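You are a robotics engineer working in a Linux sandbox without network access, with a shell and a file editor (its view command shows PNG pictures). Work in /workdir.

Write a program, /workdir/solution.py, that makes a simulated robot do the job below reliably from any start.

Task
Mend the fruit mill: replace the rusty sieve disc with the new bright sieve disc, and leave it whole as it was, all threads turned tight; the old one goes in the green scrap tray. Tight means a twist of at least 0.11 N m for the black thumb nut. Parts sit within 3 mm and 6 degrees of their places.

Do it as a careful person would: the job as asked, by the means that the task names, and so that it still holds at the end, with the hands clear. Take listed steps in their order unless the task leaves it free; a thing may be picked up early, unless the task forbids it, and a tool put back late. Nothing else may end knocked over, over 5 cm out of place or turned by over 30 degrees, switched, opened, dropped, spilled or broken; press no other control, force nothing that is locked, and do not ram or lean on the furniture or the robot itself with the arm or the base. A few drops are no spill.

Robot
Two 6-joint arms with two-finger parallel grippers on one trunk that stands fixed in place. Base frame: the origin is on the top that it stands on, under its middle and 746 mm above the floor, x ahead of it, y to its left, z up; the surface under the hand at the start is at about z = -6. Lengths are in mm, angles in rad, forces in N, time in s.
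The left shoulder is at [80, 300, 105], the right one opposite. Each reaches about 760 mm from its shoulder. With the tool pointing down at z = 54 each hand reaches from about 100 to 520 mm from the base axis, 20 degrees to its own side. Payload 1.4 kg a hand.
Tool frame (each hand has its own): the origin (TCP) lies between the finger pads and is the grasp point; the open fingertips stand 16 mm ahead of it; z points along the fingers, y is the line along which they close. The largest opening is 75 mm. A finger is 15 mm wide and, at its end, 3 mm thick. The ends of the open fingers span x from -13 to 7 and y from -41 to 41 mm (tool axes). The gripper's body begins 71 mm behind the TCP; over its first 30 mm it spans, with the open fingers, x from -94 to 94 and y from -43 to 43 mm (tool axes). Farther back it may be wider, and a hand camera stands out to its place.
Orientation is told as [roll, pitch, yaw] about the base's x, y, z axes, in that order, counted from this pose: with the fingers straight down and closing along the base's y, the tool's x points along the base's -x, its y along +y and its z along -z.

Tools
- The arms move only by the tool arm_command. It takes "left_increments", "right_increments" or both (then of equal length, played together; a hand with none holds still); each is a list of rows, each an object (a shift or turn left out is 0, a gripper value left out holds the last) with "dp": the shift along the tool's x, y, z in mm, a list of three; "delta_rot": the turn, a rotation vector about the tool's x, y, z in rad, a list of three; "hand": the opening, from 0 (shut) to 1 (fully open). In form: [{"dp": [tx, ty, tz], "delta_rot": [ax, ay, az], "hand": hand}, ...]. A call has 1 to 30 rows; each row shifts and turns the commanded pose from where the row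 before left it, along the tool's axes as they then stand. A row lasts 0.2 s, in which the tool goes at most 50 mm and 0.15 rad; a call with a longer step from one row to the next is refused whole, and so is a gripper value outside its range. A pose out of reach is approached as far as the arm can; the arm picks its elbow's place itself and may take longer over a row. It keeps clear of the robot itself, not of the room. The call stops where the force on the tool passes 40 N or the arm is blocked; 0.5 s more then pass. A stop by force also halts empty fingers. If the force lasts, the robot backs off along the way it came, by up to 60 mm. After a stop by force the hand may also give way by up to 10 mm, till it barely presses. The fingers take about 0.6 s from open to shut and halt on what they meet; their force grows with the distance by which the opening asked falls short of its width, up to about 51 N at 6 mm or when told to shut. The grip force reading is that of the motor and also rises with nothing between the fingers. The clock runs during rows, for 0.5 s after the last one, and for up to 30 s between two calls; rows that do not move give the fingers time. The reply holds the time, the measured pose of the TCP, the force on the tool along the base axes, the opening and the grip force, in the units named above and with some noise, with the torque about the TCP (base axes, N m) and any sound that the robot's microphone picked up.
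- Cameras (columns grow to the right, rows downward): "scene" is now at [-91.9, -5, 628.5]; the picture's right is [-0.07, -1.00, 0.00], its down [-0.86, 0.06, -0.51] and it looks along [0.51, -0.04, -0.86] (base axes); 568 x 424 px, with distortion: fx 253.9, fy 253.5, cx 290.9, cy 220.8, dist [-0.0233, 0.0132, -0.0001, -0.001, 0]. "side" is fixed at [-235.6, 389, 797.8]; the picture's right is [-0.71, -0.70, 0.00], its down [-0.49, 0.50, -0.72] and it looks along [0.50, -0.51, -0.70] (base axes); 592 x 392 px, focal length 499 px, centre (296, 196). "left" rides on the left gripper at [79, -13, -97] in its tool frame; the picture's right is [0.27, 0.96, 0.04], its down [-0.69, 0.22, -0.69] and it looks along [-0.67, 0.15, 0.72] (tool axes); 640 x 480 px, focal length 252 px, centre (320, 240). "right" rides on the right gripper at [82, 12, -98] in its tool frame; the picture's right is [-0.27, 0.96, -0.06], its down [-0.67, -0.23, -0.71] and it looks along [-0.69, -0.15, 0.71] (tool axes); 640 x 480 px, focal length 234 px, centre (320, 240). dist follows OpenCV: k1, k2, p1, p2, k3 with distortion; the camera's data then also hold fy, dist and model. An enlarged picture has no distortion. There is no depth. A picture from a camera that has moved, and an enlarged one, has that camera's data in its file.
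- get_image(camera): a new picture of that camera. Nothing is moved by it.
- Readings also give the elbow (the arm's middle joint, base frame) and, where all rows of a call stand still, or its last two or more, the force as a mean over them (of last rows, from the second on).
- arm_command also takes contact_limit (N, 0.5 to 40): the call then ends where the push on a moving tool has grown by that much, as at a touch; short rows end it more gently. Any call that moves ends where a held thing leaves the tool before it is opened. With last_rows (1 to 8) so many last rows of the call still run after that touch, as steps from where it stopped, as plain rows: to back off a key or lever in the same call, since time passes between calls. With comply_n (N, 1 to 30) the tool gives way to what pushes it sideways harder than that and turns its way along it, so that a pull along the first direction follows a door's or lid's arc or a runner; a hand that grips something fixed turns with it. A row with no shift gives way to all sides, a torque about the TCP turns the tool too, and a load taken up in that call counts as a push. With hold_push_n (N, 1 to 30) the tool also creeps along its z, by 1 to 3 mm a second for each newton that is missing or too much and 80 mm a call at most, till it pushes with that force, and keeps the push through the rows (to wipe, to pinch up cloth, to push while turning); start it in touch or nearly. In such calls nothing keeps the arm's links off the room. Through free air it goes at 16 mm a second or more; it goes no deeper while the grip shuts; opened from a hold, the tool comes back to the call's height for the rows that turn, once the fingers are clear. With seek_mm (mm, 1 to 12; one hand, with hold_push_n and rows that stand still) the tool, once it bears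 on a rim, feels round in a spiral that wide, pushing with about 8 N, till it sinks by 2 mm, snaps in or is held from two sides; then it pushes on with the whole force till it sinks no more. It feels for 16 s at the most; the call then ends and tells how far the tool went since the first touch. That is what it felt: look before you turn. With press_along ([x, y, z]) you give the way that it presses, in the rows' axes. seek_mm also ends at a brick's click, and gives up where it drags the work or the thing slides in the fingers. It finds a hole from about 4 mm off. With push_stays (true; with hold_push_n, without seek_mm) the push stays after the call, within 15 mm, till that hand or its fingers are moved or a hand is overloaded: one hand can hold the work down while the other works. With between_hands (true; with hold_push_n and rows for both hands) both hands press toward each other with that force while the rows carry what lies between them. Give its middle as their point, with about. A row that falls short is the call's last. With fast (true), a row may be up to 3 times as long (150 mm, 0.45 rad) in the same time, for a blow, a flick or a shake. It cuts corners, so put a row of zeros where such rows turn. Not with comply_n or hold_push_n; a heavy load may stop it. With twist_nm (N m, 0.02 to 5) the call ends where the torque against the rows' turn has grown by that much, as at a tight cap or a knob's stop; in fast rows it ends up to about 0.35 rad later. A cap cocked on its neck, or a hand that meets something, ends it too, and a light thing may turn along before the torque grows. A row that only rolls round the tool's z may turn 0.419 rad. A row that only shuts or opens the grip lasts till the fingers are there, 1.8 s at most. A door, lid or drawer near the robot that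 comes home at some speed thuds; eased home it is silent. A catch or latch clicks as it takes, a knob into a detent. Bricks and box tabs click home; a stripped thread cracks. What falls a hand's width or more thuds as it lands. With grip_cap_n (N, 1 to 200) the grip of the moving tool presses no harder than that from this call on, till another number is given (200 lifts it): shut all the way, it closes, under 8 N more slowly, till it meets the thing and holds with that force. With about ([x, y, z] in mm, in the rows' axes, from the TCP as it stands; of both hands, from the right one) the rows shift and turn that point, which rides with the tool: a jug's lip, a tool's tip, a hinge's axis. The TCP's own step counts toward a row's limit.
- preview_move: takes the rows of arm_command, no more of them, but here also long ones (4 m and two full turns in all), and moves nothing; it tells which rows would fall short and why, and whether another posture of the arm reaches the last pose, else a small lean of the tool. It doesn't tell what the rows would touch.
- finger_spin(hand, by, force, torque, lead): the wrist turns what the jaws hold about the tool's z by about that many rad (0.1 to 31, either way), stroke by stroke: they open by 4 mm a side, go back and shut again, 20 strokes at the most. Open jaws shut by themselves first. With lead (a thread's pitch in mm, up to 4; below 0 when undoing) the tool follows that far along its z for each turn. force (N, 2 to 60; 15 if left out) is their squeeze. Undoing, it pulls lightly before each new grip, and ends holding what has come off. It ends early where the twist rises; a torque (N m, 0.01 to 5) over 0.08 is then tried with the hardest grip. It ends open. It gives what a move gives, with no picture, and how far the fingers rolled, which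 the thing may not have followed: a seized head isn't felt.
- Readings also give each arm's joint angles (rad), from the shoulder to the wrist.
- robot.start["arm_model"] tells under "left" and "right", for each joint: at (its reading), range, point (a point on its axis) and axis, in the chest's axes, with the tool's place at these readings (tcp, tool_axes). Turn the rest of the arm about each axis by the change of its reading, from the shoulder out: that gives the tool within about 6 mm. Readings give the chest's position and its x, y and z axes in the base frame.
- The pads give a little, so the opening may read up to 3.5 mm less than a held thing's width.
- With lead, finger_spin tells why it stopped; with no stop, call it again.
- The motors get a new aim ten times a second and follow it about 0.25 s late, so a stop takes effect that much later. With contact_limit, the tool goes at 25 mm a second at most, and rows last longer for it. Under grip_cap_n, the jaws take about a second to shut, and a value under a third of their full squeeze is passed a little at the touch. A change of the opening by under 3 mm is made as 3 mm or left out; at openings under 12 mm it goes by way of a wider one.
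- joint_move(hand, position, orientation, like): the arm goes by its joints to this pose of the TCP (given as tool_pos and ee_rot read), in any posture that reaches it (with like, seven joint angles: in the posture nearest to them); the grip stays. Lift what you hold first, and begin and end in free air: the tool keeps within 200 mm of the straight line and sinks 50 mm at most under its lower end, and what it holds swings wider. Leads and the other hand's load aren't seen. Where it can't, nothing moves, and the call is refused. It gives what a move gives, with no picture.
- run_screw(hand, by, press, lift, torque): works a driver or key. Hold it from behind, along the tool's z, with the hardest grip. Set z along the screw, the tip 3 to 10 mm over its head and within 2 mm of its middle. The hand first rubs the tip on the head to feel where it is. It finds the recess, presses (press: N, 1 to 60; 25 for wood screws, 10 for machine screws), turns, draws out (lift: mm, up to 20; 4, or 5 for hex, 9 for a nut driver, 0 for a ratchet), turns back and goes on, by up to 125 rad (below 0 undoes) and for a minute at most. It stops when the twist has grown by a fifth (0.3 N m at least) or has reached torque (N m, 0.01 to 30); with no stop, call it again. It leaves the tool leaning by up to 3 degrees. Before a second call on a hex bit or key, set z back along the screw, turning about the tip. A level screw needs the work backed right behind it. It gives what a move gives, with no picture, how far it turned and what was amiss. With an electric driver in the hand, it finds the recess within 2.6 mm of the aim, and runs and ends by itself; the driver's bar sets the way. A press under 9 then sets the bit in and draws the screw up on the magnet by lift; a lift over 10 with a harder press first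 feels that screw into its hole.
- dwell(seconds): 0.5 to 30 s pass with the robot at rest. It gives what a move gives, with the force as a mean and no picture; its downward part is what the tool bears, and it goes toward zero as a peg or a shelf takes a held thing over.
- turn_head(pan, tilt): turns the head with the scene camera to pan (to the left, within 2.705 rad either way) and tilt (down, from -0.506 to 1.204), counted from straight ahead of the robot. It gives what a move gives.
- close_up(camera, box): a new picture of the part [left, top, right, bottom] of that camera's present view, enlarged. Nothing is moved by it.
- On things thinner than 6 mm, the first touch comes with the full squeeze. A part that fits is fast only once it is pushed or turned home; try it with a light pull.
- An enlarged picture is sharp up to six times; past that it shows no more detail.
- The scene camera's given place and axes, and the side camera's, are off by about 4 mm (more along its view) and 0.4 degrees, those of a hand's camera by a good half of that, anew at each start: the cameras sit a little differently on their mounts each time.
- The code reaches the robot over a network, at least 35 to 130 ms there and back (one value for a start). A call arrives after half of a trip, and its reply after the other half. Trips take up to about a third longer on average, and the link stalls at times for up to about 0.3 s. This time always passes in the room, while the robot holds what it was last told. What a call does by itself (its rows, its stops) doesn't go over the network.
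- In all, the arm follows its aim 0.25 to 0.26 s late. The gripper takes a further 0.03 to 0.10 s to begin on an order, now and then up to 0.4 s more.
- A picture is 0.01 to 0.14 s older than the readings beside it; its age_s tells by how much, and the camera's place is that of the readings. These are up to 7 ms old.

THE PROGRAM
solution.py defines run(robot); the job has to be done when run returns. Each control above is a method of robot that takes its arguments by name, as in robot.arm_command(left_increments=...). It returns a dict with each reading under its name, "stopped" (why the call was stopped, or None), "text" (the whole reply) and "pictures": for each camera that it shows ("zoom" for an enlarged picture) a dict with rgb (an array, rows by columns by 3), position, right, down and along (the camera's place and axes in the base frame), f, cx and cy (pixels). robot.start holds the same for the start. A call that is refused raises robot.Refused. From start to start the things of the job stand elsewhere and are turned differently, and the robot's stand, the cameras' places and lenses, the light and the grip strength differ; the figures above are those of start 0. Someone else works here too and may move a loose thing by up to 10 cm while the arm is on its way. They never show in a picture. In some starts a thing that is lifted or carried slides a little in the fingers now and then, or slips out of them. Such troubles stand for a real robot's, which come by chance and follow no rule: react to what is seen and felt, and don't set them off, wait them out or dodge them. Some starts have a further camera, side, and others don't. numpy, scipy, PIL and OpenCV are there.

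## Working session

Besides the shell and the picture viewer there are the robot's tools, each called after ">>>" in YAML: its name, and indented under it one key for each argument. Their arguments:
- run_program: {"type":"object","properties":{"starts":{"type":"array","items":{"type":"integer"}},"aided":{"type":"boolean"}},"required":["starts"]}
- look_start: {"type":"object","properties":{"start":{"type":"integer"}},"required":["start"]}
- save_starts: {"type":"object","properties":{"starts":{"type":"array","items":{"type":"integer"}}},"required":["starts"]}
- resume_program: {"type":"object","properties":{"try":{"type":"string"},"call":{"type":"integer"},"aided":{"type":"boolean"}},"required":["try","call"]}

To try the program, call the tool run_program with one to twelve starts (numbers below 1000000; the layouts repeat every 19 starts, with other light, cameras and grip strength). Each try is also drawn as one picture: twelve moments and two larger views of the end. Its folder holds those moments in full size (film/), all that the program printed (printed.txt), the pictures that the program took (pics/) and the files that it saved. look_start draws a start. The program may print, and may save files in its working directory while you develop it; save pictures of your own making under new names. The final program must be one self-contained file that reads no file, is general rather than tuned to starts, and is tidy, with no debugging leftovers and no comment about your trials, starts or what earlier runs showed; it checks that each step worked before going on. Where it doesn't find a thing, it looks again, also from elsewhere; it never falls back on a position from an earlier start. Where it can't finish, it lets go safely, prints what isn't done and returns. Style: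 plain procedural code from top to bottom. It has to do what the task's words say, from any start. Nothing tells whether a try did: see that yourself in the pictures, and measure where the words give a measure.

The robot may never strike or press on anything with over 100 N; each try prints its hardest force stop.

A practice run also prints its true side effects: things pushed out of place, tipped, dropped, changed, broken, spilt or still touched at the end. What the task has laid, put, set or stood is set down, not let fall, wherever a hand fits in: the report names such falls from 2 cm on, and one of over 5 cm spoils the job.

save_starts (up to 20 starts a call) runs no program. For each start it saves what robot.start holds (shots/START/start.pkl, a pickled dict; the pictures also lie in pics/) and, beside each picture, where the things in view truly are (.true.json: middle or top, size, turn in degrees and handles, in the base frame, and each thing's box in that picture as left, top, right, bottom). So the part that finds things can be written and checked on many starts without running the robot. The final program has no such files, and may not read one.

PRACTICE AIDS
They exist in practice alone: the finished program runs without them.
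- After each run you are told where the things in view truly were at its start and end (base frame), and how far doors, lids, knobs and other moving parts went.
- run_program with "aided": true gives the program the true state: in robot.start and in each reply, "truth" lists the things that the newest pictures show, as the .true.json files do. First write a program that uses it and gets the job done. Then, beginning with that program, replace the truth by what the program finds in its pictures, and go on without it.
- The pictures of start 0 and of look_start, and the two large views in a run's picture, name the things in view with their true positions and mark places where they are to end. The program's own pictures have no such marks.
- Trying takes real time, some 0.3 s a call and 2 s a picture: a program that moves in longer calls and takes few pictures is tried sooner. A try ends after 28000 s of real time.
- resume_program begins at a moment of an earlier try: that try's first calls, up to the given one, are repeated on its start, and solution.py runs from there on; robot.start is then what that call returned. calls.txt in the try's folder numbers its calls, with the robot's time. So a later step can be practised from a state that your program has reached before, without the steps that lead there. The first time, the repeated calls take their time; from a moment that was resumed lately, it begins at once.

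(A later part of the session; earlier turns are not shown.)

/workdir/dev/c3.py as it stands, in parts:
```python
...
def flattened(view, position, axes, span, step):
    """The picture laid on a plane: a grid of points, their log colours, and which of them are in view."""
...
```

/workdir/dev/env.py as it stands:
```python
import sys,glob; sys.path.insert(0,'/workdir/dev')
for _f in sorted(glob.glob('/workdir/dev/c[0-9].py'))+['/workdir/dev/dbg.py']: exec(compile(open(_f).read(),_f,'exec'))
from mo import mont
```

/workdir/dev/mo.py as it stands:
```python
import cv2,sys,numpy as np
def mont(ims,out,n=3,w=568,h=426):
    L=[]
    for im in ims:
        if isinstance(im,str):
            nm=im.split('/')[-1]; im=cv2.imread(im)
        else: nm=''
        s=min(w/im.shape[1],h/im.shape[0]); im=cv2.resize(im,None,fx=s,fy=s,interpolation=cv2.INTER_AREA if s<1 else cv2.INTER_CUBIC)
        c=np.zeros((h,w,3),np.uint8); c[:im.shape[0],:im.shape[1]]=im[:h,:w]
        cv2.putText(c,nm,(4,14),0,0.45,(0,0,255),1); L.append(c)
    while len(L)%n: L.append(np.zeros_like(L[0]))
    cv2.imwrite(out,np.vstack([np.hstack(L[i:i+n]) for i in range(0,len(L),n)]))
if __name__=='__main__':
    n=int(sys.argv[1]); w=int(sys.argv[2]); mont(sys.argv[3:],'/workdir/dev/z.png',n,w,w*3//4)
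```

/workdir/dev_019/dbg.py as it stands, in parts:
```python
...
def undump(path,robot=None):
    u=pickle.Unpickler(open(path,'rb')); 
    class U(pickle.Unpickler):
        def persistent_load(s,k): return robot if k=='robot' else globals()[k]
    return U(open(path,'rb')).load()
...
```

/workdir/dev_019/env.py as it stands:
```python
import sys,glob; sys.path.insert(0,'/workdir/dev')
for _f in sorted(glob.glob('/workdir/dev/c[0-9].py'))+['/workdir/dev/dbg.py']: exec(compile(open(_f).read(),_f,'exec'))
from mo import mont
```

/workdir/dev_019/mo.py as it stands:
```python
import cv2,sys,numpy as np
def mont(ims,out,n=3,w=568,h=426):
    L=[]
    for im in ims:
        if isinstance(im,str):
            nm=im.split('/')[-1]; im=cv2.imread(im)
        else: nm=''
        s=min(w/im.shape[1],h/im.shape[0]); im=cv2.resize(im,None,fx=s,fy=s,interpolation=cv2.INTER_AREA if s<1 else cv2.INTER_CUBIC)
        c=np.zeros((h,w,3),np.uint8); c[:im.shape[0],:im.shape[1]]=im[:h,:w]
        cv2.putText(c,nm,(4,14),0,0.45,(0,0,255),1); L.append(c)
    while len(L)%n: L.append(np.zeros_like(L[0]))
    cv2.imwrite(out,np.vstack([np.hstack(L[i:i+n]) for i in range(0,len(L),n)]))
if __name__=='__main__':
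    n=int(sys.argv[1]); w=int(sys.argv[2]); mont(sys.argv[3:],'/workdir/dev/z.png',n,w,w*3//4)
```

```bash
cd /workdir && cat > dev/t28.py <<'E'
exec(open('/workdir/dev/env.py').read())
V=undump(sorted(glob.glob('/workdir/runs/*/V.pkl'))[-1]); ims=[]
for (v,p,A),k in zip(V[:2],(0,1)):
    ax=np.array([A[:,k],A[:,2],np.cross(A[:,k],A[:,2])]).T
    pts,c,vis=flattened(v,p-A[:,2]*110,ax,140,0.4)
    im=(255*(((np.exp(c)-10)*vis[...,None]).clip(0,255)/255)**0.6).astype(np.uint8)[:,:,::-1].copy()
    for t in range(-120,121,20):
        for u in range(-240,21,20):
            cv2.circle(im,(int((t+140)/0.4),int((u+250)/0.4)),2 if t and u%100 else 3,(0,0,255) if t and u%100 else (255,0,0),-1)
    ims.append(im)
cv2.imwrite('dev/z.png',np.hstack(ims))
E
python3 dev/t28.py
```

```text
Traceback (most recent call last):
  File "/workdir/dev/t28.py", line 2, in <module>
    V=undump(sorted(glob.glob('/workdir/runs/*/V.pkl'))[-1]); ims=[]
             ~~~~~~~~~~~~~~~~~~~~~~~~~~~~~~~~~~~~~~~~~~^^^^
IndexError: list index out of range
```

View /workdir/dev/z.png

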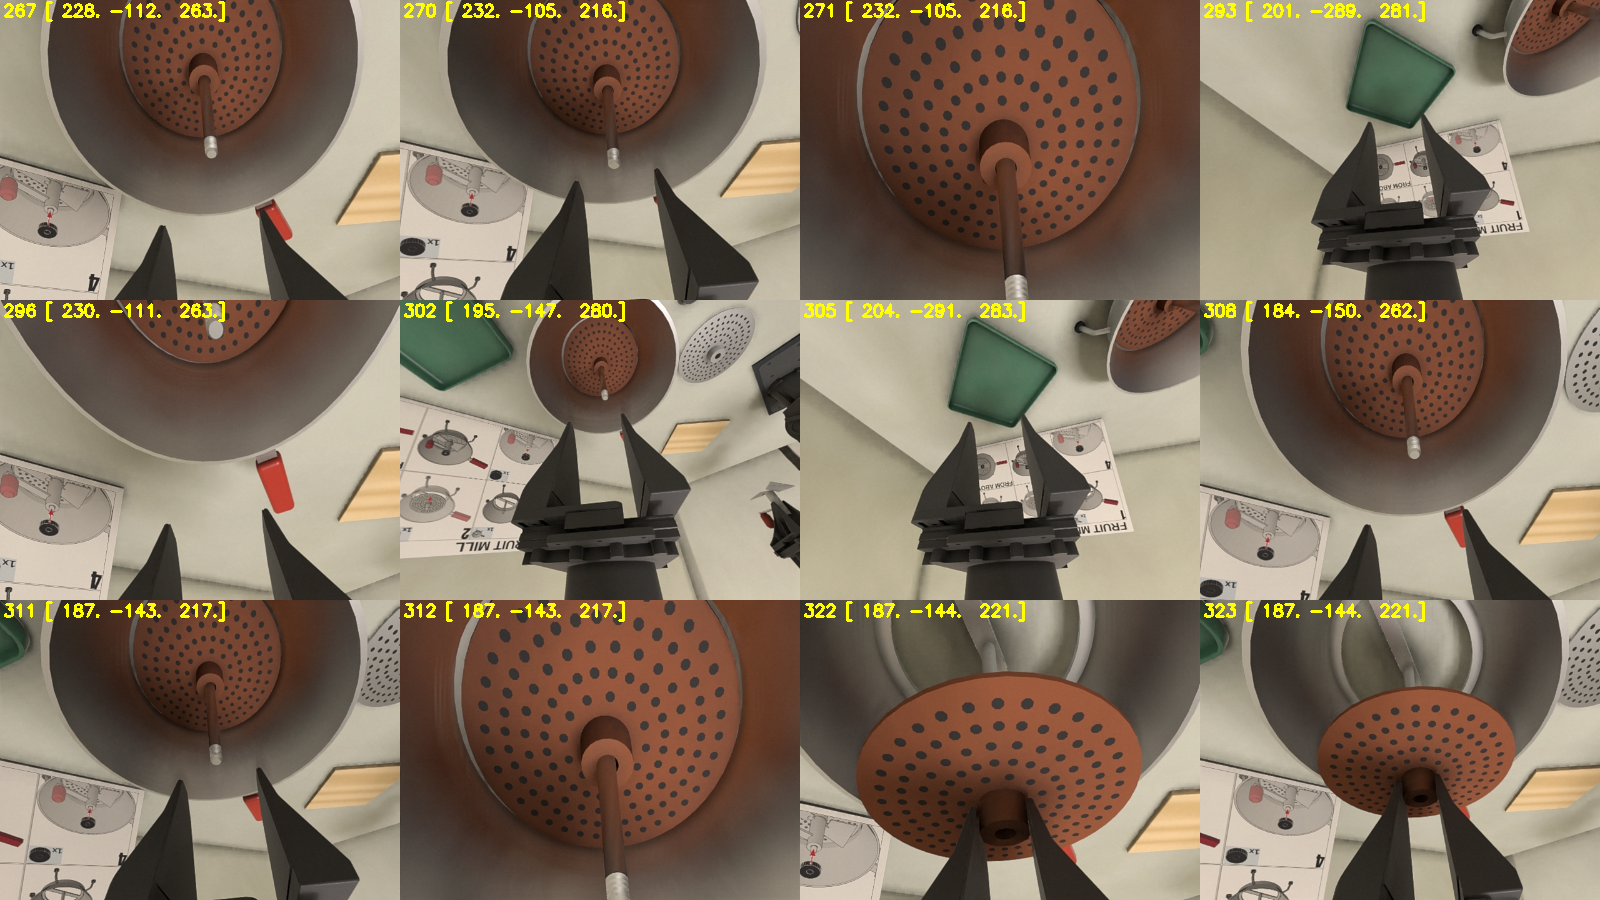

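```bash
cd /workdir && wc -l dev/c*.py && cat dev/c1.py dev/c2.py
```

```text
  304 dev/c1.py
  226 dev/c2.py
  443 dev/c3.py
  341 dev/c4.py
  310 dev/c5.py
 1624 total
"""Replace the fruit mill's rusty sieve disc with the bright one.

Both arms are first calibrated on the rim of the mill's bowl. From then on all positions are in one
frame: the base's axes, with z = 0 on the table. Lengths are in mm, angles in rad, torques in N m.
"""

from contextlib import suppress

import cv2
import numpy as np
from scipy.ndimage import gaussian_filter1d
from scipy.optimize import least_squares
from scipy.spatial.transform import Rotation

UP = np.array([0.0, 0.0, 1.0])
LEVEL = np.eye(3)

# The robot.
TOOL_DOWN = np.diag([-1.0, 1.0, -1.0])
JOINTS = [0, 1, 3, 4, 5, 6]                 # which of the seven readings are joints that move
OPENING = 75.0
PINCH = np.array([0.0, 0.0, 11.6])          # where the fingertips grip, from the TCP
LEAST_ELBOW_BEND = 0.5
STIFFNESS = np.array([80.0, 80.0, 80.0, 10.0, 10.0, 10.0])
FRICTION_LAG = np.array([7.0, 17.0, 15.0, 13.0, 10.0, 12.0]) * 1e-3
SHAKE = FRICTION_LAG * [1, 1, -1, 1, 1, 1]
SAG = np.array([0.0, -4.0, -3.0, 0.0, 0.0, 0.0]) * 1e-3

# The work space.
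BENCH = np.array([300.0, 0.0, 0.0])         # its middle
TABLE_DEPTH = 6.0                           # how far under the base the table is, until it is measured
SIDE_ROOM = 470.0                           # how far out the hands go to look or to set things down
CLEAR = 190.0                               # the height at which the fingers pass over everything
WIDE_BERTH, NARROW_BERTH = 17.0, 2.0        # how near the hand may come to the mill and the trunk


class Trouble(Exception):
    """A step did not work."""


# ---------------------------------------------------------------- geometry

def turn(vector):
    """Rotation matrix of a rotation vector."""
    return cv2.Rodrigues(np.asarray(vector, float))[0]


def turn_vector(matrix):
    return Rotation.from_matrix(matrix).as_rotvec()


def squared(matrix):
    """The rotation nearest to a matrix of rounded figures."""
    u, _, v = np.linalg.svd(matrix)
    return u @ v


def wrap(angle):
    return (angle + np.pi) % (2 * np.pi) - np.pi


def heading(vector):
    return np.arctan2(vector[1], vector[0])


def level(angle):
    """The horizontal unit vector with this heading."""
    return np.array([np.cos(angle), np.sin(angle), 0.0])


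def apart(a, b):
    """Horizontal distance."""
    return np.hypot(a[0] - b[0], a[1] - b[1])


def aimed(yaw, lean):
    """Tool axes with the jaws level, the camera facing yaw and the fingers leaning that way."""
    return turn(UP * yaw) @ turn([0, -lean, 0]) @ TOOL_DOWN


def aim_of(axes):
    """The yaw and lean of tool axes."""
    yaw = wrap(heading(axes[:, 1]) - np.pi / 2)
    return yaw, np.arcsin(axes[:, 2] @ level(yaw))


# ---------------------------------------------------------------- arm model

def make_arm(robot, name, mill):
    """All that is known of an arm: its links, its camera, its calibration, its readings and what it holds."""
    start = robot.start
    model = start["arm_model"][name]
    chest = np.array(start["chest position"])
    axes = np.array(model["axis"])[JOINTS]
    arm = dict(robot=robot, name=name, mill=mill, holds=None, berth=WIDE_BERTH,
               at=np.array(model["at"])[JOINTS], limits=np.array(model["range"])[JOINTS],
               points=np.array(model["point"])[JOINTS] + chest, axes=axes / np.linalg.norm(axes, axis=1)[:, None],
               tcp=np.array(model["tcp"]) + chest, tool=squared(np.array(model["tool_axes"]).T),
               offsets=np.zeros(6), shift=np.zeros(3), origin=UP * TABLE_DEPTH, bias=SAG)
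    arm["base"] = arm["points"][0] * [1, 1, 0]
    arm["q"] = arm["command"] = arm["at"].copy()
    picture = start["pictures"][name]
    arm["eye"] = arm["tool"].T @ (picture["position"] - arm["tcp"])
    arm["eye_axes"] = arm["tool"].T @ camera_axes(picture)
    view = make_view(picture)
    arm["lens"] = {key: view[key] for key in ("f", "centre", "size")}
    note_readings(arm, start)
    return arm


def chain(arm, q):
    """Nominal TCP, tool axes and Jacobian at the joint angles q."""
    axes, origin = np.eye(3), np.zeros(3)
    pivots, spins = [], []
    for point, axis, angle in zip(arm["points"], arm["axes"], q - arm["at"]):
        pivots.append(axes @ point + origin)
        spins.append(axes @ axis)
        axes = axes @ turn(axis * angle)
        origin = pivots[-1] - axes @ point
    tcp = axes @ arm["tcp"] + origin
    spins = np.array(spins)
    return tcp, axes @ arm["tool"], np.vstack([np.cross(spins, tcp - np.array(pivots)).T, spins.T])


def chain_angles(arm, position, axes, q):
    """Joint angles near q that give the nominal pose, or None."""
    weights = np.array([1, 1, 1, 200, 200, 200.0])
    for _ in range(40):
        tcp, tool, jacobian = chain(arm, q)
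        error = np.r_[position - tcp, turn_vector(axes @ tool.T)] * weights
        if np.abs(error).max() < 0.01:
            return q
        jacobian = jacobian * weights[:, None]
        step = np.linalg.solve(jacobian.T @ jacobian + 25 * np.eye(6), jacobian.T @ error)
        q = q + step * min(1.0, 0.4 / np.abs(step).max())
    return None


def tool_pose(arm, q=None):
    """Where the fingers truly are at these joint readings."""
    tcp, axes, _ = chain(arm, (arm["q"] if q is None else q) + arm["offsets"])
    return arm["origin"] + tcp + axes @ PINCH, axes


def angles_for(arm, position, axes, near=None, margin=0.03):
    """Joint readings that truly put the fingers at this pose, or None if it is out of reach."""
    if near is None:
        near = arm["at"].copy()
        near[0] += arm["axes"][0][2] * heading(position - arm["base"])
    q = chain_angles(arm, position - arm["origin"] - axes @ PINCH, axes, near + arm["offsets"])
    if q is None:
        return None
    q = q - arm["offsets"]
    inside = np.all(q > arm["limits"][:, 0] + margin) and np.all(q < arm["limits"][:, 1] - margin)
    return q if inside else None


def note_readings(arm, reply):
    """Take over a reply; the tool's pose tells the joint angles more finely than their own readings do."""
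    name = arm["name"]
    axes = Rotation.from_euler("xyz", reply[name + "_ee_rot"]).as_matrix() @ TOOL_DOWN
    coarse = np.array(reply[name + "_joint angles"])[JOINTS]
    fine = chain_angles(arm, np.array(reply[name + "_tool_pos"]), axes, coarse)
    arm["q"] = coarse if fine is None else fine
    arm["width"] = reply[name + "_gripper_width"]
    arm["reply"] = reply


# ---------------------------------------------------------------- pictures

def camera_axes(picture):
    return squared(np.array([picture["right"], picture["down"], picture["along"]]).T)


def make_view(picture, arm=None):
    """A picture with its pinhole camera; a hand camera is placed by the arm's calibration."""
    view = dict(rgb=picture["rgb"], f=picture["f"], centre=np.array([picture["cx"], picture["cy"]]),
                size=np.array(picture["rgb"].shape[1::-1], float),
                position=picture["position"] + UP * TABLE_DEPTH, axes=camera_axes(picture),
                hidden=np.zeros(picture["rgb"].shape[:2], np.uint8))
    if "dist" in picture:
        lens = np.array([[picture["f"], 0, picture["cx"] - 0.5], [0, picture["fy"], picture["cy"] - 0.5], [0, 0, 1]])
        pinhole = lens.copy()
        pinhole[1, 1] = picture["f"]
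        view["rgb"] = cv2.undistort(picture["rgb"], lens, np.array(picture["dist"]), None, pinhole)
    view["image"] = cv2.GaussianBlur(view["rgb"].astype(np.float32), (0, 0), 0.8)
    if arm is not None:
        axes = view["axes"] @ arm["eye_axes"].T
        q = chain_angles(arm, picture["position"] - axes @ arm["eye"], axes, arm["q"])
        view["q"] = arm["q"] if q is None else q
        view["position"], view["axes"] = eye_pose(arm, view["q"])
    return view


def eye_pose(arm, q):
    tcp, axes, _ = chain(arm, q + arm["offsets"])
    return arm["origin"] + tcp + axes @ (arm["eye"] + arm["shift"]), axes @ arm["eye_axes"]


def project(view, points):
    local = (points - view["position"]) @ view["axes"]
    return view["centre"] + view["f"] * local[..., :2] / np.maximum(local[..., 2:], 1.0)


def sight_line(view, pixels):
    flat = (np.asarray(pixels, float) - view["centre"]) / view["f"]
    lines = np.concatenate([flat, np.ones(flat.shape[:-1] + (1,))], -1) @ view["axes"].T
    return lines / np.linalg.norm(lines, axis=-1, keepdims=True)


def sample(image, pixels):
    maps = (pixels - 0.5).astype(np.float32)
    return cv2.remap(image, maps, None, cv2.INTER_LINEAR, borderMode=cv2.BORDER_REPLICATE)


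def hide(view, points):
    """Leave out of account the part of a picture that the hull of these points covers."""
    hull = cv2.convexHull(np.clip(project(view, points), -5000, 5000).astype(np.int32))
    cv2.fillConvexPoly(view["hidden"], hull, 1)
    cv2.polylines(view["hidden"], [hull], True, 1, 5)


def in_picture(view, pixels):
    inside = np.all((pixels > 3) & (pixels < view["size"] - 3), -1)
    cells = (pixels * inside[..., None]).astype(int)
    return inside & (view["hidden"][cells[..., 1], cells[..., 0]] == 0)


# An outline is an array of rows [point, tangent, polarity]. Polarity is +1 where the picture gets
# brighter to the right of the tangent (outward, for a ring seen from above), -1 darker, 0 unknown.

def ring(radius, height, polarity=0, count=120):
    angles = np.arange(count) * 2 * np.pi / count
    cos, sin, one = np.cos(angles), np.sin(angles), np.ones(count)
    return np.c_[radius * cos, radius * sin, height * one, -sin, cos, 0 * one, polarity * one]


def polyline(corners, polarity=0, spacing=2.0):
    rows = []
    for a, b in zip(np.array(corners[:-1], float), np.array(corners[1:], float)):
        length = np.linalg.norm(b - a)
        count = max(2, int(round(length / spacing)))
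        rows += [np.r_[a + (b - a) * (k + 0.5) / count, (b - a) / length, polarity] for k in range(count)]
    return np.array(rows)


def flanks(eye, radius, low, high, polarity=0, x=0.0):
    """The two side lines of an upright cylinder as seen from the eye."""
    middle = np.array([x, 0.0, 0.0])
    toward, spread = heading(eye - middle), np.arccos(min(radius / apart(eye, middle), 1.0))
    a, b = (middle + radius * level(toward + side * spread) for side in (1, -1))
    return np.vstack([polyline([a + UP * low, a + UP * high], polarity, 1.5),
                      polyline([b + UP * high, b + UP * low], polarity, 1.5)])


def drawn(view, outline, position, axes):
    """Pixels of an outline at a pose, and its normals in the picture."""
    points = outline[:, :3] @ axes.T + position
    pixels = project(view, points)
    along = project(view, points + 0.1 * outline[:, 3:6] @ axes.T) - pixels
    along /= np.maximum(np.linalg.norm(along, axis=1, keepdims=True), 1e-9)
    return pixels, np.c_[-along[:, 1], along[:, 0]]


def find_edges(view, outline, position, axes, reach):
    """The best edge within reach pixels of each outline point: pixel, normal and whether there is one."""
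    pixels, normals = drawn(view, outline, position, axes)
    steps = np.arange(-reach - 1, reach + 1.01, 0.5)
    across = pixels[:, None] + normals[:, None] * steps[None, :, None]
    along = np.c_[normals[:, 1], -normals[:, 0]][:, None]
    profile = sum(sample(view["image"], across + k * along) for k in (-2, -1, 0, 1, 2)) / 5
    slope = profile[:, 2:] - profile[:, :-2]
    polarity = outline[:, 6:]
    strength = np.where(polarity == 0, np.linalg.norm(slope, axis=2), np.maximum(polarity * slope.sum(2) / 1.7, 0))
    steps = steps[1:-1]
    best = np.argmax((strength * np.exp(-0.5 * (steps / reach) ** 2))[:, 1:-1], 1) + 1
    before, peak, after = (strength[np.arange(len(best)), best + k] for k in (-1, 0, 1))
    offset = steps[best] + 0.25 * np.clip((before - after) / np.minimum(before - 2 * peak + after, -1e-6), -1, 1)
    found = in_picture(view, pixels) & (peak > 2.5) & (peak >= before) & (peak >= after)
    return pixels + normals * offset[:, None], normals, found


def fit_outline(view, outline, position, axes, reaches, slack):
    """Move an outline onto the edges in a view. slack is how far each of the pose's six figures
    (mm and rad, in the thing's own axes) may be off. Gives the pose and the number of matched points."""
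    slack = np.array(slack, float)
    change = np.zeros(6)

    def posed(x):
        return position + axes @ (x[:3] * slack[:3]), axes @ turn(x[3:] * slack[3:])

    def misses(x):
        at, turned = posed(x)
        return ((project(view, outline[:, :3] @ turned.T + at) - edges) * normals).sum(1)[found]

    for reach in reaches:
        edges, normals, found = find_edges(view, outline, *posed(change), reach)
        for _ in range(6):
            miss = misses(change)
            slopes = np.array([misses(change + 1e-3 * unit) - miss for unit in np.eye(6)]).T * 1e3
            weights = 1 / ((reach / 5) ** 2 + miss ** 2)
            normal = slopes.T @ (slopes * weights[:, None]) + 4 * np.eye(6)
            change = change - np.linalg.solve(normal, slopes.T @ (weights * miss) + 4 * change)
    return (*posed(change), np.sum(np.abs(misses(change)) < 0.4 * reaches[-1]))


# ---------------------------------------------------------------- motion

def jump(arm, q):
    """A move by the joints, after which it is known exactly where the command stands."""
    position, axes, _ = chain(arm, q)
    angles = Rotation.from_matrix(axes @ TOOL_DOWN).as_euler("xyz")
    reply = arm["robot"].joint_move(hand=arm["name"], position=position.tolist(), orientation=angles.tolist(),
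                                    like=np.insert(q, 2, 0.0).tolist())
    note_readings(arm, reply)
    arm["command"] = q.copy()


def pin_command(arm):
    """Do away with the drift that many increments leave in the command; a refusal leaves it as it is."""
    with suppress(arm["robot"].Refused):
        jump(arm, arm["command"])


def play(arm, commands, width=None, **options):
    """Run the arm through commanded joint angles; width is the opening asked from the first row on."""
    rows, last = [], arm["command"]
    position, axes, _ = chain(arm, last)
    for command in commands:
        command = np.clip(command, arm["limits"][:, 0] + 0.002, arm["limits"][:, 1] - 0.002)
        goal, goal_axes, _ = chain(arm, command)
        way, swing = np.linalg.norm(goal - position), np.linalg.norm(turn_vector(axes.T @ goal_axes))
        parts = int(max(way / 40, swing / 0.145)) + 1
        for k in range(1, parts + 1):
            to, to_axes, _ = chain(arm, last + (command - last) * k / parts)
            rows.append({"dp": (axes.T @ (to - position)).tolist(),
                         "delta_rot": turn_vector(axes.T @ to_axes).tolist()})
            position, axes = to, to_axes
        last = command
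    if width is not None:
        rows[0]["hand"] = float(np.clip(width / OPENING, 0, 1))
    for first in range(0, len(rows), 30):
        reply = arm["robot"].arm_command(**{arm["name"] + "_increments": rows[first:first + 30]}, **options)
        note_readings(arm, reply)
        if reply["stopped"] or "out of reach" in reply["text"]:
            say('STOP', reply["stopped"], [l for l in reply["text"].split('\n') if ':' not in l[:24] or 'reach' in l], state(arm))
            arm["command"] = arm["q"].copy()
            pin_command(arm)
            raise Trouble(f"the {arm['name']} arm was stopped: {reply['stopped'] or 'out of reach'}")
    arm["command"] = last


def joint_path(arm, poses):
    """Joint angles for a series of poses. At the end of the reach the fingers lean outward as little as will do."""
    path = [arm["q"]]
    for position, axes in poses:
        outward = level(facing(arm, position) - np.pi / 2)
        for tilt in np.arange(0, 0.12 if arm["holds"] else 0.6, 0.01):
            q = angles_for(arm, position, turn(outward * tilt) @ axes, path[-1], margin=-0.03)
            if q is not None and q[2] > LEAST_ELBOW_BEND:
                break
        else:
            raise Trouble(f"the {arm['name']} hand cannot reach {np.round(position)}")
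        path.append(q)
    return path[1:]


def spring_wind(arm, q, force):
    """How far the command must lead the joints for the fingers to exert this force."""
    return chain(arm, q)[2][:3].T @ np.asarray(force, float) / 1000 / STIFFNESS


def follow(arm, poses, force=(0, 0, 0), shake=0.0, **options):
    """Pass through true poses, one a row, leading each joint by its friction or shaking it loose."""
    path = joint_path(arm, poses)
    commands = []
    for k, (before, q) in enumerate(zip([arm["q"]] + path, path)):
        if shake:
            lead = shake * SHAKE * (-1) ** k
        else:
            lead = 0.85 * FRICTION_LAG * np.clip((q - before) / 0.001, -1, 1)
        commands.append(q + arm["bias"] + lead + spring_wind(arm, q, force))
    play(arm, commands + [commands[-1] - lead * (2 if shake else 0), commands[-1] - lead], **options)


def glide(arm, position, axes, step=10.0, **options):
    """Go in a straight line, step mm a row at most, slowing down at the end."""
    here, here_axes = tool_pose(arm)
    swing = turn_vector(axes @ here_axes.T)
    count = int(max(np.linalg.norm(position - here) / step, np.linalg.norm(swing) / 0.1)) + 1
    parts = np.r_[np.arange(1, count), count - np.array([0.5, 0.15, 0] if step > 5 else [0])] / count
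    follow(arm, [(here + (position - here) * s, turn(swing * s) @ here_axes) for s in parts], **options)


def pivot(arm, middle, angle, climb=0.0, step=0.125, **options):
    """Turn the hand about the upright through middle, step rad a row."""
    here, axes = tool_pose(arm)
    count = int(abs(angle) / step) + 1
    swings = [(s, turn(UP * angle * s)) for s in np.arange(1, count + 1) / count]
    follow(arm, [(middle + swing @ (here - middle) + UP * climb * s, swing @ axes) for s, swing in swings], **options)


def settle(arm, position, axes, tolerance=1.0, tries=3):
    """Come to rest at a pose in free air by shaking the joints ever more gently, and learn how far they sag.
    The shoulder sticks too hard for that, so the elbow and the wrist make up for where it has stopped."""
    q = joint_path(arm, [(position, axes)])[0]
    tip = arm["holds"]["held"][0] if arm["holds"] else np.zeros(3)
    jacobian = chain(arm, q + arm["offsets"])[2]
    shifts = jacobian[:3] + np.cross(jacobian[3:].T, axes @ (PINCH + tip)).T
    idle = np.r_[0, 1, np.linalg.lstsq(shifts[:, 2:4], -shifts[:, 1], rcond=None)[0], 0, 0]
    for _ in range(tries):
        rest = q + idle * np.clip(arm["q"][1] - q[1], -0.014, 0.014) + arm["bias"]
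        play(arm, [rest + SHAKE * size * (-1) ** k for k, size in enumerate(np.linspace(2.2, 0.8, 12))] + [rest])
        short = q - arm["q"] + idle * (arm["q"][1] - q[1])
        arm["bias"] = np.clip(arm["bias"] + short * np.clip(np.abs(short) / 0.012, 0.4, 0.8), SAG - 0.012, SAG + 0.012)
        here, here_axes = tool_pose(arm)
        miss = here + here_axes @ tip - position - axes @ tip
        if np.hypot(miss[0], miss[1]) < tolerance and abs(miss[2]) < 1 + tolerance:
            break
    say('   settled', _, miss, np.round(arm['bias'] * 1000), round((arm["q"][1] - q[1]) * 1000))


def grip(arm, width, cap=200):
    """Set the opening, or shut with at most cap newtons."""
    play(arm, [arm["command"]], width=width, grip_cap_n=cap)


def relax(arm):
    """Take back whatever push the arm exerts."""
    play(arm, [arm["q"] + arm["bias"]])


def travel(arm, position, axes, **options):
    """Swing by the joints to a pose; both ends must be clear above the work."""
    q = angles_for(arm, position, axes, margin=0.0)
    if q is None:
        raise Trouble(f"the {arm['name']} hand cannot reach {np.round(position)}")
    start = arm["command"]
    count = int(np.abs(q - start).max() / 0.09) + 2
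    eased = 0.5 - 0.5 * np.cos(np.pi * np.arange(1, count + 1) / count)
    arm["bias"] = SAG
    play(arm, [start + (q + SAG - start) * s for s in eased], **options)


# ---------------------------------------------------------------- choosing postures

def facing(arm, position):
    return heading(position - arm["base"])


def gap_to_mill(mill, points):
    """Horizontal distance from the bowl and its handle."""
    away = (points - mill["position"])[..., :2]
    way = level(mill["handle"])[:2]
    beside = away - np.clip(away @ way, 0, 170)[..., None] * way
    return np.minimum(np.linalg.norm(away, axis=-1) - 105, np.linalg.norm(beside, axis=-1) - 15)


def hand_fits(arm, position, axes):
    """Whether the hand can take this pose without meeting the robot or the mill."""
    mill = arm["mill"]
    eye = position + axes @ (arm["eye"] - PINCH)
    if eye[2] < 210 and (apart(eye, arm["base"]) < 140 or apart(position, arm["base"]) < 155):
        return False
    beside_mill = position[2] < 150 and apart(position, mill["position"]) > 60
    for part, radius in ((eye, 10), (position + axes @ [-15, 0, -85], 43), (position + axes @ [-60, 0, -85], 43)):
        gap = min(np.hypot(part[0], part[1]) - 35, gap_to_mill(mill, part) if beside_mill else np.inf)
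        if gap < radius + arm["berth"]:
            return False
    return angles_for(arm, position, axes, margin=0.06) is not None


def find_stance(arm, positions, leans, yaw=None):
    """The yaw nearest to the given one and the least lean with which the hand fits at all these places, or None."""
    ahead = facing(arm, positions[0])
    wished = 0.0 if yaw is None else wrap(yaw - ahead)
    choices = [(wished + swing, lean) for swing in 0.2 * np.arange(-16, 17) if abs(wished + swing) < 2.0
               for lean in np.arange(leans[0], leans[-1] + 0.001, 0.04)]
    for swing, lean in sorted(choices, key=lambda choice: abs(choice[0] - wished) + 2 * choice[1]):
        if all(hand_fits(arm, position, aimed(ahead + swing, lean)) for position in positions):
            return ahead + swing, lean
    return None


def stance(arm, positions, leans, yaw=None):
    found = find_stance(arm, positions, leans, yaw)
    if found is None:
        raise Trouble(f"the {arm['name']} hand cannot reach {np.round(positions[0])}")
    return found


def clear_height(arm):
    """How high the fingers must be to pass over the mill with what they hold."""
    thing = arm["holds"]
    return CLEAR + (max(0, thing["held"][0][2] + thing["below"] - 32) if thing else 0)


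def pose_above(arm, position, yaw=None, lean=0.15):
    """A pose clear above a position, as near to this yaw and lean as the arm can take."""
    top = position * [1, 1, 0] + UP * clear_height(arm)
    return top, aimed(*stance(arm, [top], (lean, max(lean, 1.0)), yaw))


def rise(arm):
    """Go straight up, clear of everything."""
    position, axes = tool_pose(arm)
    if position[2] < clear_height(arm) - 12:
        glide(arm, *pose_above(arm, position, *aim_of(axes)), step=18)


def go_above(arm, position, yaw=None, lean=0.15, **options):
    rise(arm)
    travel(arm, *pose_above(arm, position, yaw, lean), **options)
    pin_command(arm)


def overlook(arm, place, **options):
    """Stand so that the hand's camera sees the table around a place, without going out toward the walls."""
    distance = np.clip(apart(place, arm["base"]) - (130 if arm["holds"] else 80), 140, 400)
    go_above(arm, np.clip(arm["base"] + level(facing(arm, place)) * distance, -SIDE_ROOM, SIDE_ROOM), **options)


def resting_pose(arm):
    bearing = 0.9 * np.sign(arm["base"][1])
    return arm["base"] + level(bearing) * 220 + UP * 210, aimed(bearing, 0.3)


def park(arm):
    rise(arm)
    travel(arm, *resting_pose(arm))
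```

```bash
cd /workdir && cat dev/c4.py
```

```text
# ---------------------------------------------------------------- handling

SPREAD = 46.0                               # the opening with which the fingers go round a part
PALM = 73.0                                 # how far the post may come up between the fingers
OVER_POST = POST_TOP + 20.0
LEAST_LEAN, BOWL_LEAN, TABLE_LEAN = 0.2, 0.4, 0.72
NUT_LEANS = (0.18, 0.6)
THREAD_START = 121.5                        # the nut's height where its thread catches
RISE_PER_RAD = 1.25 / (2 * np.pi)
TIGHT = 0.11
JAMMED = 0.16                               # a twist that a nut should not meet while it runs free


def pinch_point(thing):
    return thing["position"] + UP * thing["grip"]


def post_places(mill, thing):
    """Where the fingers are with a thing seated in the mill, and with it just over the post."""
    return [mill["position"] + UP * (height + thing["grip"]) for height in (thing["seat"], thing["hover"] + 3)]


def table_places(point):
    """Where the fingers are with a thing on the table, and on their way down to it."""
    return [point * [1, 1, 0] + UP * height for height in (12, 75)]


def held_lean(arm):
    """The lean of the fingers at which the held thing is upright."""
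    up = arm["holds"]["held"][1][:, 2]
    return np.arctan2(-up[0], -up[2])


def held_height(arm):
    return pose_in_hand(arm)[0][2] - arm["mill"]["position"][2]


def hand_for(arm, position, yaw):
    """The pose of the hand that has the held thing upright at this position."""
    offset, turned = arm["holds"]["held"]
    axes = aimed(yaw, held_lean(arm))
    axes = turn(np.cross(axes @ turned[:, 2], UP)) @ axes
    return position - axes @ offset, axes


def has_width_of(arm, thing):
    return abs(arm["width"] - thing["width"]) < 3.5


def shut_on(arm, thing):
    grip(arm, 0, thing["squeeze"])
    say('  shut', thing['name'], state(arm))
    if not has_width_of(arm, thing):
        raise Trouble(f"the fingers missed the {thing['name']}")
    note_hold(arm, thing)


def let_go(arm):
    thing = arm["holds"]
    relax(arm)
    if thing:
        thing["position"], thing["axes"] = pose_in_hand(arm)
        arm["holds"] = thing["held"] = None
    grip(arm, SPREAD)


def check_hold(arm):
    """See how the held thing now sits in the fingers."""
    thing = arm["holds"]
    if not has_width_of(arm, thing):
        raise Trouble(f"the {thing['name']} has slipped out")
    if not sight(arm, thing, 10) and not sight(arm, thing, 20):
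        print(f"The {thing['name']} is not to be seen in the hand; going by how it was gripped.")
    say('   held', thing['held'][0], round(held_lean(arm), 3), thing['held'][1][1, 2].round(3))


def grip_stance(arm, thing, later):
    """A yaw and lean for taking a thing from the table so that it can be brought upright to the later places."""
    places = table_places(thing["position"])
    for planned in (arm, dict(arm, berth=NARROW_BERTH)):
        for lean in np.arange(LEAST_LEAN, TABLE_LEAN + 0.001, 0.04):
            found = find_stance(planned, later, (lean,)) and find_stance(planned, places, (lean,))
            if found:
                return found
    raise Trouble(f"the {thing['name']} is out of the {arm['name']} hand's reach")


def pick_up(arm, thing, later):
    """Take a thing from the table, looking at it again at each stage of the way down."""
    place = thing["position"]
    yaw, lean = grip_stance(arm, thing, later)
    axes = aimed(yaw, lean)
    go_above(arm, place, yaw, lean)
    for height, step, span in ((55, 20, 40), (22, 10, 12), (1, 4, 5)):
        glide(arm, pinch_point(thing) + UP * height, axes, step, width=SPREAD)
        if height < 50:
            settle(arm, pinch_point(thing) + UP * (height - 1), axes, 1.5, 2)
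        if not sight(arm, thing, span) or apart(thing["position"], place) > 25:
            raise Trouble(f"the {thing['name']} is not where it was")
    if np.linalg.norm(tool_pose(arm)[0] - pinch_point(thing)) > 1.3:
        settle(arm, pinch_point(thing), axes, 1.0, 1)
    shut_on(arm, thing)
    glide(arm, pinch_point(thing) + UP * 40, axes, 8)


def touch_down(arm, position, axes, depth):
    """Feel downward from a pose, by depth at most, until something bears the hand."""
    give = 4 + apart(position, arm["base"]) / 55
    for drop in np.arange(6, depth + give + 6, 6):
        glide(arm, position - UP * drop, axes, 2, shake=1.5)
        say('   down', drop, tool_pose(arm)[0] - position + UP * drop)
        if tool_pose(arm)[0][2] > position[2] - drop + give:
            return
    raise Trouble(f"nothing bears the {arm['holds']['name']}")


def lower_onto(arm, spot):
    """Stand the held thing on a level surface."""
    thing = arm["holds"]
    yaw, lean = stance(arm, table_places(spot), (held_lean(arm), held_lean(arm) + 0.1))
    go_above(arm, spot, yaw, lean)
    check_hold(arm)
    position, axes = hand_for(arm, spot + UP * (thing["below"] + 20), yaw)
    glide(arm, position, axes, 15)
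    settle(arm, position, axes, 2.0, 2)
    touch_down(arm, position, axes, 45)


def leave(arm):
    """Let go of a thing that has been stood down, and see that it stays."""
    thing = arm["holds"]
    let_go(arm)
    say('  set down', thing['name'], thing['position'] - UP * thing['below'])
    position, axes = tool_pose(arm)
    glide(arm, position + UP * 40, axes, 8)
    if not sight(arm, thing, 8):
        raise Trouble(f"the {thing['name']} does not lie where it was put")


def hover_over_post(arm, yaw, lean):
    mill, axes = arm["mill"], aimed(yaw, lean)
    go_above(arm, mill["position"], yaw, lean, width=SPREAD)
    sight_mill(arm)
    glide(arm, mill["position"] + UP * OVER_POST, axes)
    settle(arm, mill["position"] + UP * OVER_POST, axes, 1.5, 2)
    sight_mill(arm)


def sight_on_post(arm, thing, height):
    """How high a thing sits on the post, or None if it is not there at about this height."""
    mill, bearing = arm["mill"], heading(thing["axes"][:, 0])
    for higher in (0, 8, 20):
        thing["position"] = mill["position"] + UP * min(height + higher, THREAD_START)
        thing["axes"] = turn(UP * bearing)
        seen = sight(arm, thing, 5)
        if seen and apart(thing["position"], mill["position"]) < 4 and thing["axes"][2, 2] > np.cos(0.09):
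            say('   on post', thing['position'] - mill['position'] - UP * thing['seat'])
            return thing["position"][2] - mill["position"][2]
    thing["axes"] = turn(UP * bearing)
    return None


def is_seated(arm, thing):
    """From just over the post, see whether a thing is all the way down."""
    sight_mill(arm)
    height = sight_on_post(arm, thing, thing["seat"])
    return height is not None and abs(height - thing["seat"]) < 2.5


def withdraw(arm):
    """Let go of a thing on the post and go up to just over the post."""
    let_go(arm)
    glide(arm, arm["mill"]["position"] + UP * OVER_POST, tool_pose(arm)[1], 8)


def grip_on_post(arm, thing, height, yaw, lean):
    """From just over the post, take hold of a thing that sits on it at this height."""
    mill, axes = arm["mill"], aimed(yaw, lean)
    point = mill["position"] + UP * max(height + thing["grip"], POST_TOP - PALM / np.cos(lean))
    glide(arm, point + UP * 3, axes, 6)
    settle(arm, point, axes, 1.0, 2)
    thing["position"] = mill["position"] + UP * height
    shut_on(arm, thing)


def turn_to(arm, yaw, **options):
    """Turn the hand on the spot."""
    position, axes = tool_pose(arm)
    ahead = facing(arm, position)
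    pivot(arm, position, wrap(yaw - ahead) - wrap(aim_of(axes)[0] - ahead), **options)


def draw_off(arm):
    """Draw the held thing up off the post."""
    thing = arm["holds"]
    position, axes = tool_pose(arm)
    for _ in range(12):
        if held_height(arm) > thing["hover"]:
            check_hold(arm)
        way = thing["hover"] - held_height(arm)
        if way < 0:
            thing["on_post"] = False
            sight_mill(arm)
            return rise(arm)
        height = tool_pose(arm)[0][2]
        position[2] = min(max(height + way + 6, position[2] + 3), height + 30)
        glide(arm, position, axes, 4, shake=1.0)
        say('   up', round(position[2]), tool_pose(arm)[0] - position)
    raise Trouble(f"the {thing['name']} sticks on the post")


def aim_at_post(arm, yaw, aside, tolerance):
    """Look at the held thing and the mill, and bring the thing to rest just over the post; gives the hand's pose."""
    check_hold(arm)
    sight_mill(arm)
    position, axes = hand_for(arm, arm["mill"]["position"] + UP * arm["holds"]["hover"] + aside, yaw)
    if np.linalg.norm(position - tool_pose(arm)[0]) > 5:
        glide(arm, position + UP * 2, axes, 6)
    settle(arm, position, axes, tolerance)
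    return position, axes


def put_on_post(arm, wished_yaw=None):
    """Lower the held thing until the post has entered its bore, trying ever wider of the aim if it lands on top."""
    thing, mill = arm["holds"], arm["mill"]
    yaw, lean = stance(arm, post_places(mill, thing), (held_lean(arm), held_lean(arm) + 0.1), wished_yaw)
    go_above(arm, mill["position"], yaw, lean)
    aim_at_post(arm, yaw, 0, 1.5)
    for tried in range(10):
        position, axes = aim_at_post(arm, yaw, level(2.4 * tried) * np.sqrt(tried), 0.7)
        glide(arm, position - UP * 17, axes, 1.5, shake=1.3)
        say('  lowered', round(held_height(arm) - thing['hover'], 1), tool_pose(arm)[0] - position + level(2.4 * tried) * np.sqrt(tried))
        if held_height(arm) < POST_TOP - 2.5:
            thing["on_post"] = True
            return
        glide(arm, position + UP * 4, axes, 4, shake=1.0)
    raise Trouble(f"the {thing['name']} does not go onto the post")


def slide_down(arm, yaw):
    """Slide the held thing down the post, turn the hand to this yaw and leave the thing there."""
    thing, mill = arm["holds"], arm["mill"]
    carried = aim_of(tool_pose(arm)[1])[0]
    for height in np.linspace(held_height(arm), thing["seat"] + 10, 5)[1:]:
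        glide(arm, *hand_for(arm, mill["position"] + UP * height, carried), 4, shake=1.0)
        say('   slid', round(height), pose_in_hand(arm)[0] - mill['position'] - UP * height)
        if held_height(arm) > height + 13:
            raise Trouble(f"the {thing['name']} sticks on its way down")
    turn_to(arm, yaw)
    touch_down(arm, *hand_for(arm, mill["position"] + UP * (thing["seat"] + 5), yaw), 15)
    say('  seated', held_height(arm) - thing['seat'])
    withdraw(arm)


# ---------------------------------------------------------------- the nut

def nut_strokes(arm, nut, leans):
    """The lean, and the lowest and highest yaw, with which the hand can turn the nut."""
    places = post_places(arm["mill"], nut)
    ahead = facing(arm, places[0])
    for swing in (1.5, 1.3, 1.1, 0.9, 0.7, 0.5, 0.3):
        for lean in np.arange(leans[0], max(leans[0], leans[-1] - 0.25 * swing) + 0.001, 0.04):
            if all(hand_fits(arm, place, aimed(ahead + swing * part, lean))
                   for part in (0, 1, -1, 0.5, -0.5) for place in places):
                return lean, ahead - swing, ahead + swing
    raise Trouble("the mill is out of reach")


def grip_nut_anew(arm, nut, yaw, lean):
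    """Open, swing back to a yaw and shut on the nut again."""
    let_go(arm)
    turn_to(arm, yaw)
    pin_command(arm)
    sight_mill(arm)
    nut["position"], nut["axes"] = arm["mill"]["position"] + UP * nut["level"], LEVEL
    settle(arm, pinch_point(nut), aimed(yaw, lean), 1.0, 2)
    shut_on(arm, nut)


def turn_nut(arm, nut, angle, press=0.0, **options):
    """Turn the held nut, going along with its thread and bearing down with press newtons."""
    climb = np.clip(nut["level"] + angle * RISE_PER_RAD, nut["seat"], THREAD_START) - nut["level"]
    nut["level"] += climb
    pivot(arm, tool_pose(arm)[0], angle, climb, force=-UP * press, **options)


def twist(arm):
    """The clockwise torque of the wrist, friction included: the mean of its reading and of what its give tells."""
    spin = chain(arm, arm["q"])[2][5, 5]
    return (arm["reply"][arm["name"] + "_ft_torque"][2] + STIFFNESS[5] * (arm["q"][5] - arm["command"][5]) * spin) / 2


def comes_off(arm):
    """Whether the held nut follows a light pull."""
    position, axes = tool_pose(arm)
    follow(arm, [(position + UP * 8, axes)] * 6, shake=1.2)
    say('  pulled', tool_pose(arm)[0] - position, truth(arm['robot'], 'nut', 'steel'))
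    return tool_pose(arm)[0][2] - position[2] > 4.0


def unscrew(arm, nut, lean, low, high):
    """Turn the held nut until it is free of its thread. Bearing down at first keeps the mill from turning along."""
    turn_nut(arm, nut, 0.55, press=5, step=0.06)
    say('  loosen', round(twist(arm), 3), state(arm))
    if abs(twist(arm)) > 0.3:
        raise Trouble("the nut does not come loose")
    for _ in range(int(60 / (high - low))):
        turn_nut(arm, nut, high - low - wrap(aim_of(tool_pose(arm)[1])[0] - low), twist_nm=JAMMED)
        say('  turned', state(arm))
        if nut["level"] > THREAD_START - 2 and comes_off(arm):
            nut["threaded"] = False
            return
        grip_nut_anew(arm, nut, low, lean)
    raise Trouble("the nut does not come off")


def screw_down(arm, nut, lean, low, high):
    """Turn the nut stroke by stroke, near its seat in short steps, until the twist has grown well beyond tight."""
    tight_steps = 0
    for _ in range(int(60 / (high - low))):
        grip_nut_anew(arm, nut, high, lean)
        room, load = high - low, TIGHT
        while room > 0.05:
            free = (nut["level"] - nut["seat"]) / RISE_PER_RAD - 2.0
            if free > 0.2:
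                angle = min(room, free)
                turn_nut(arm, nut, -angle, twist_nm=JAMMED)
            else:
                angle = min(room, 0.07 if load > 0.04 else 0.18)
                turn_nut(arm, nut, -angle, press=4)
            room -= angle
            load = twist(arm) - np.median(nut["idle_twists"])
            say('  screwed', round(angle, 2), round(free, 1), round(load, 3), state(arm), [t[2] for t in truth(arm['robot'], 'nut', 'steel', 'crank')])
            if load < 0.04:
                nut["idle_twists"].append(twist(arm))
            tight_steps += load > 1.2 * TIGHT
            if load > 1.8 * TIGHT or tight_steps > 7:
                return load
    raise Trouble("the nut does not get tight")
```

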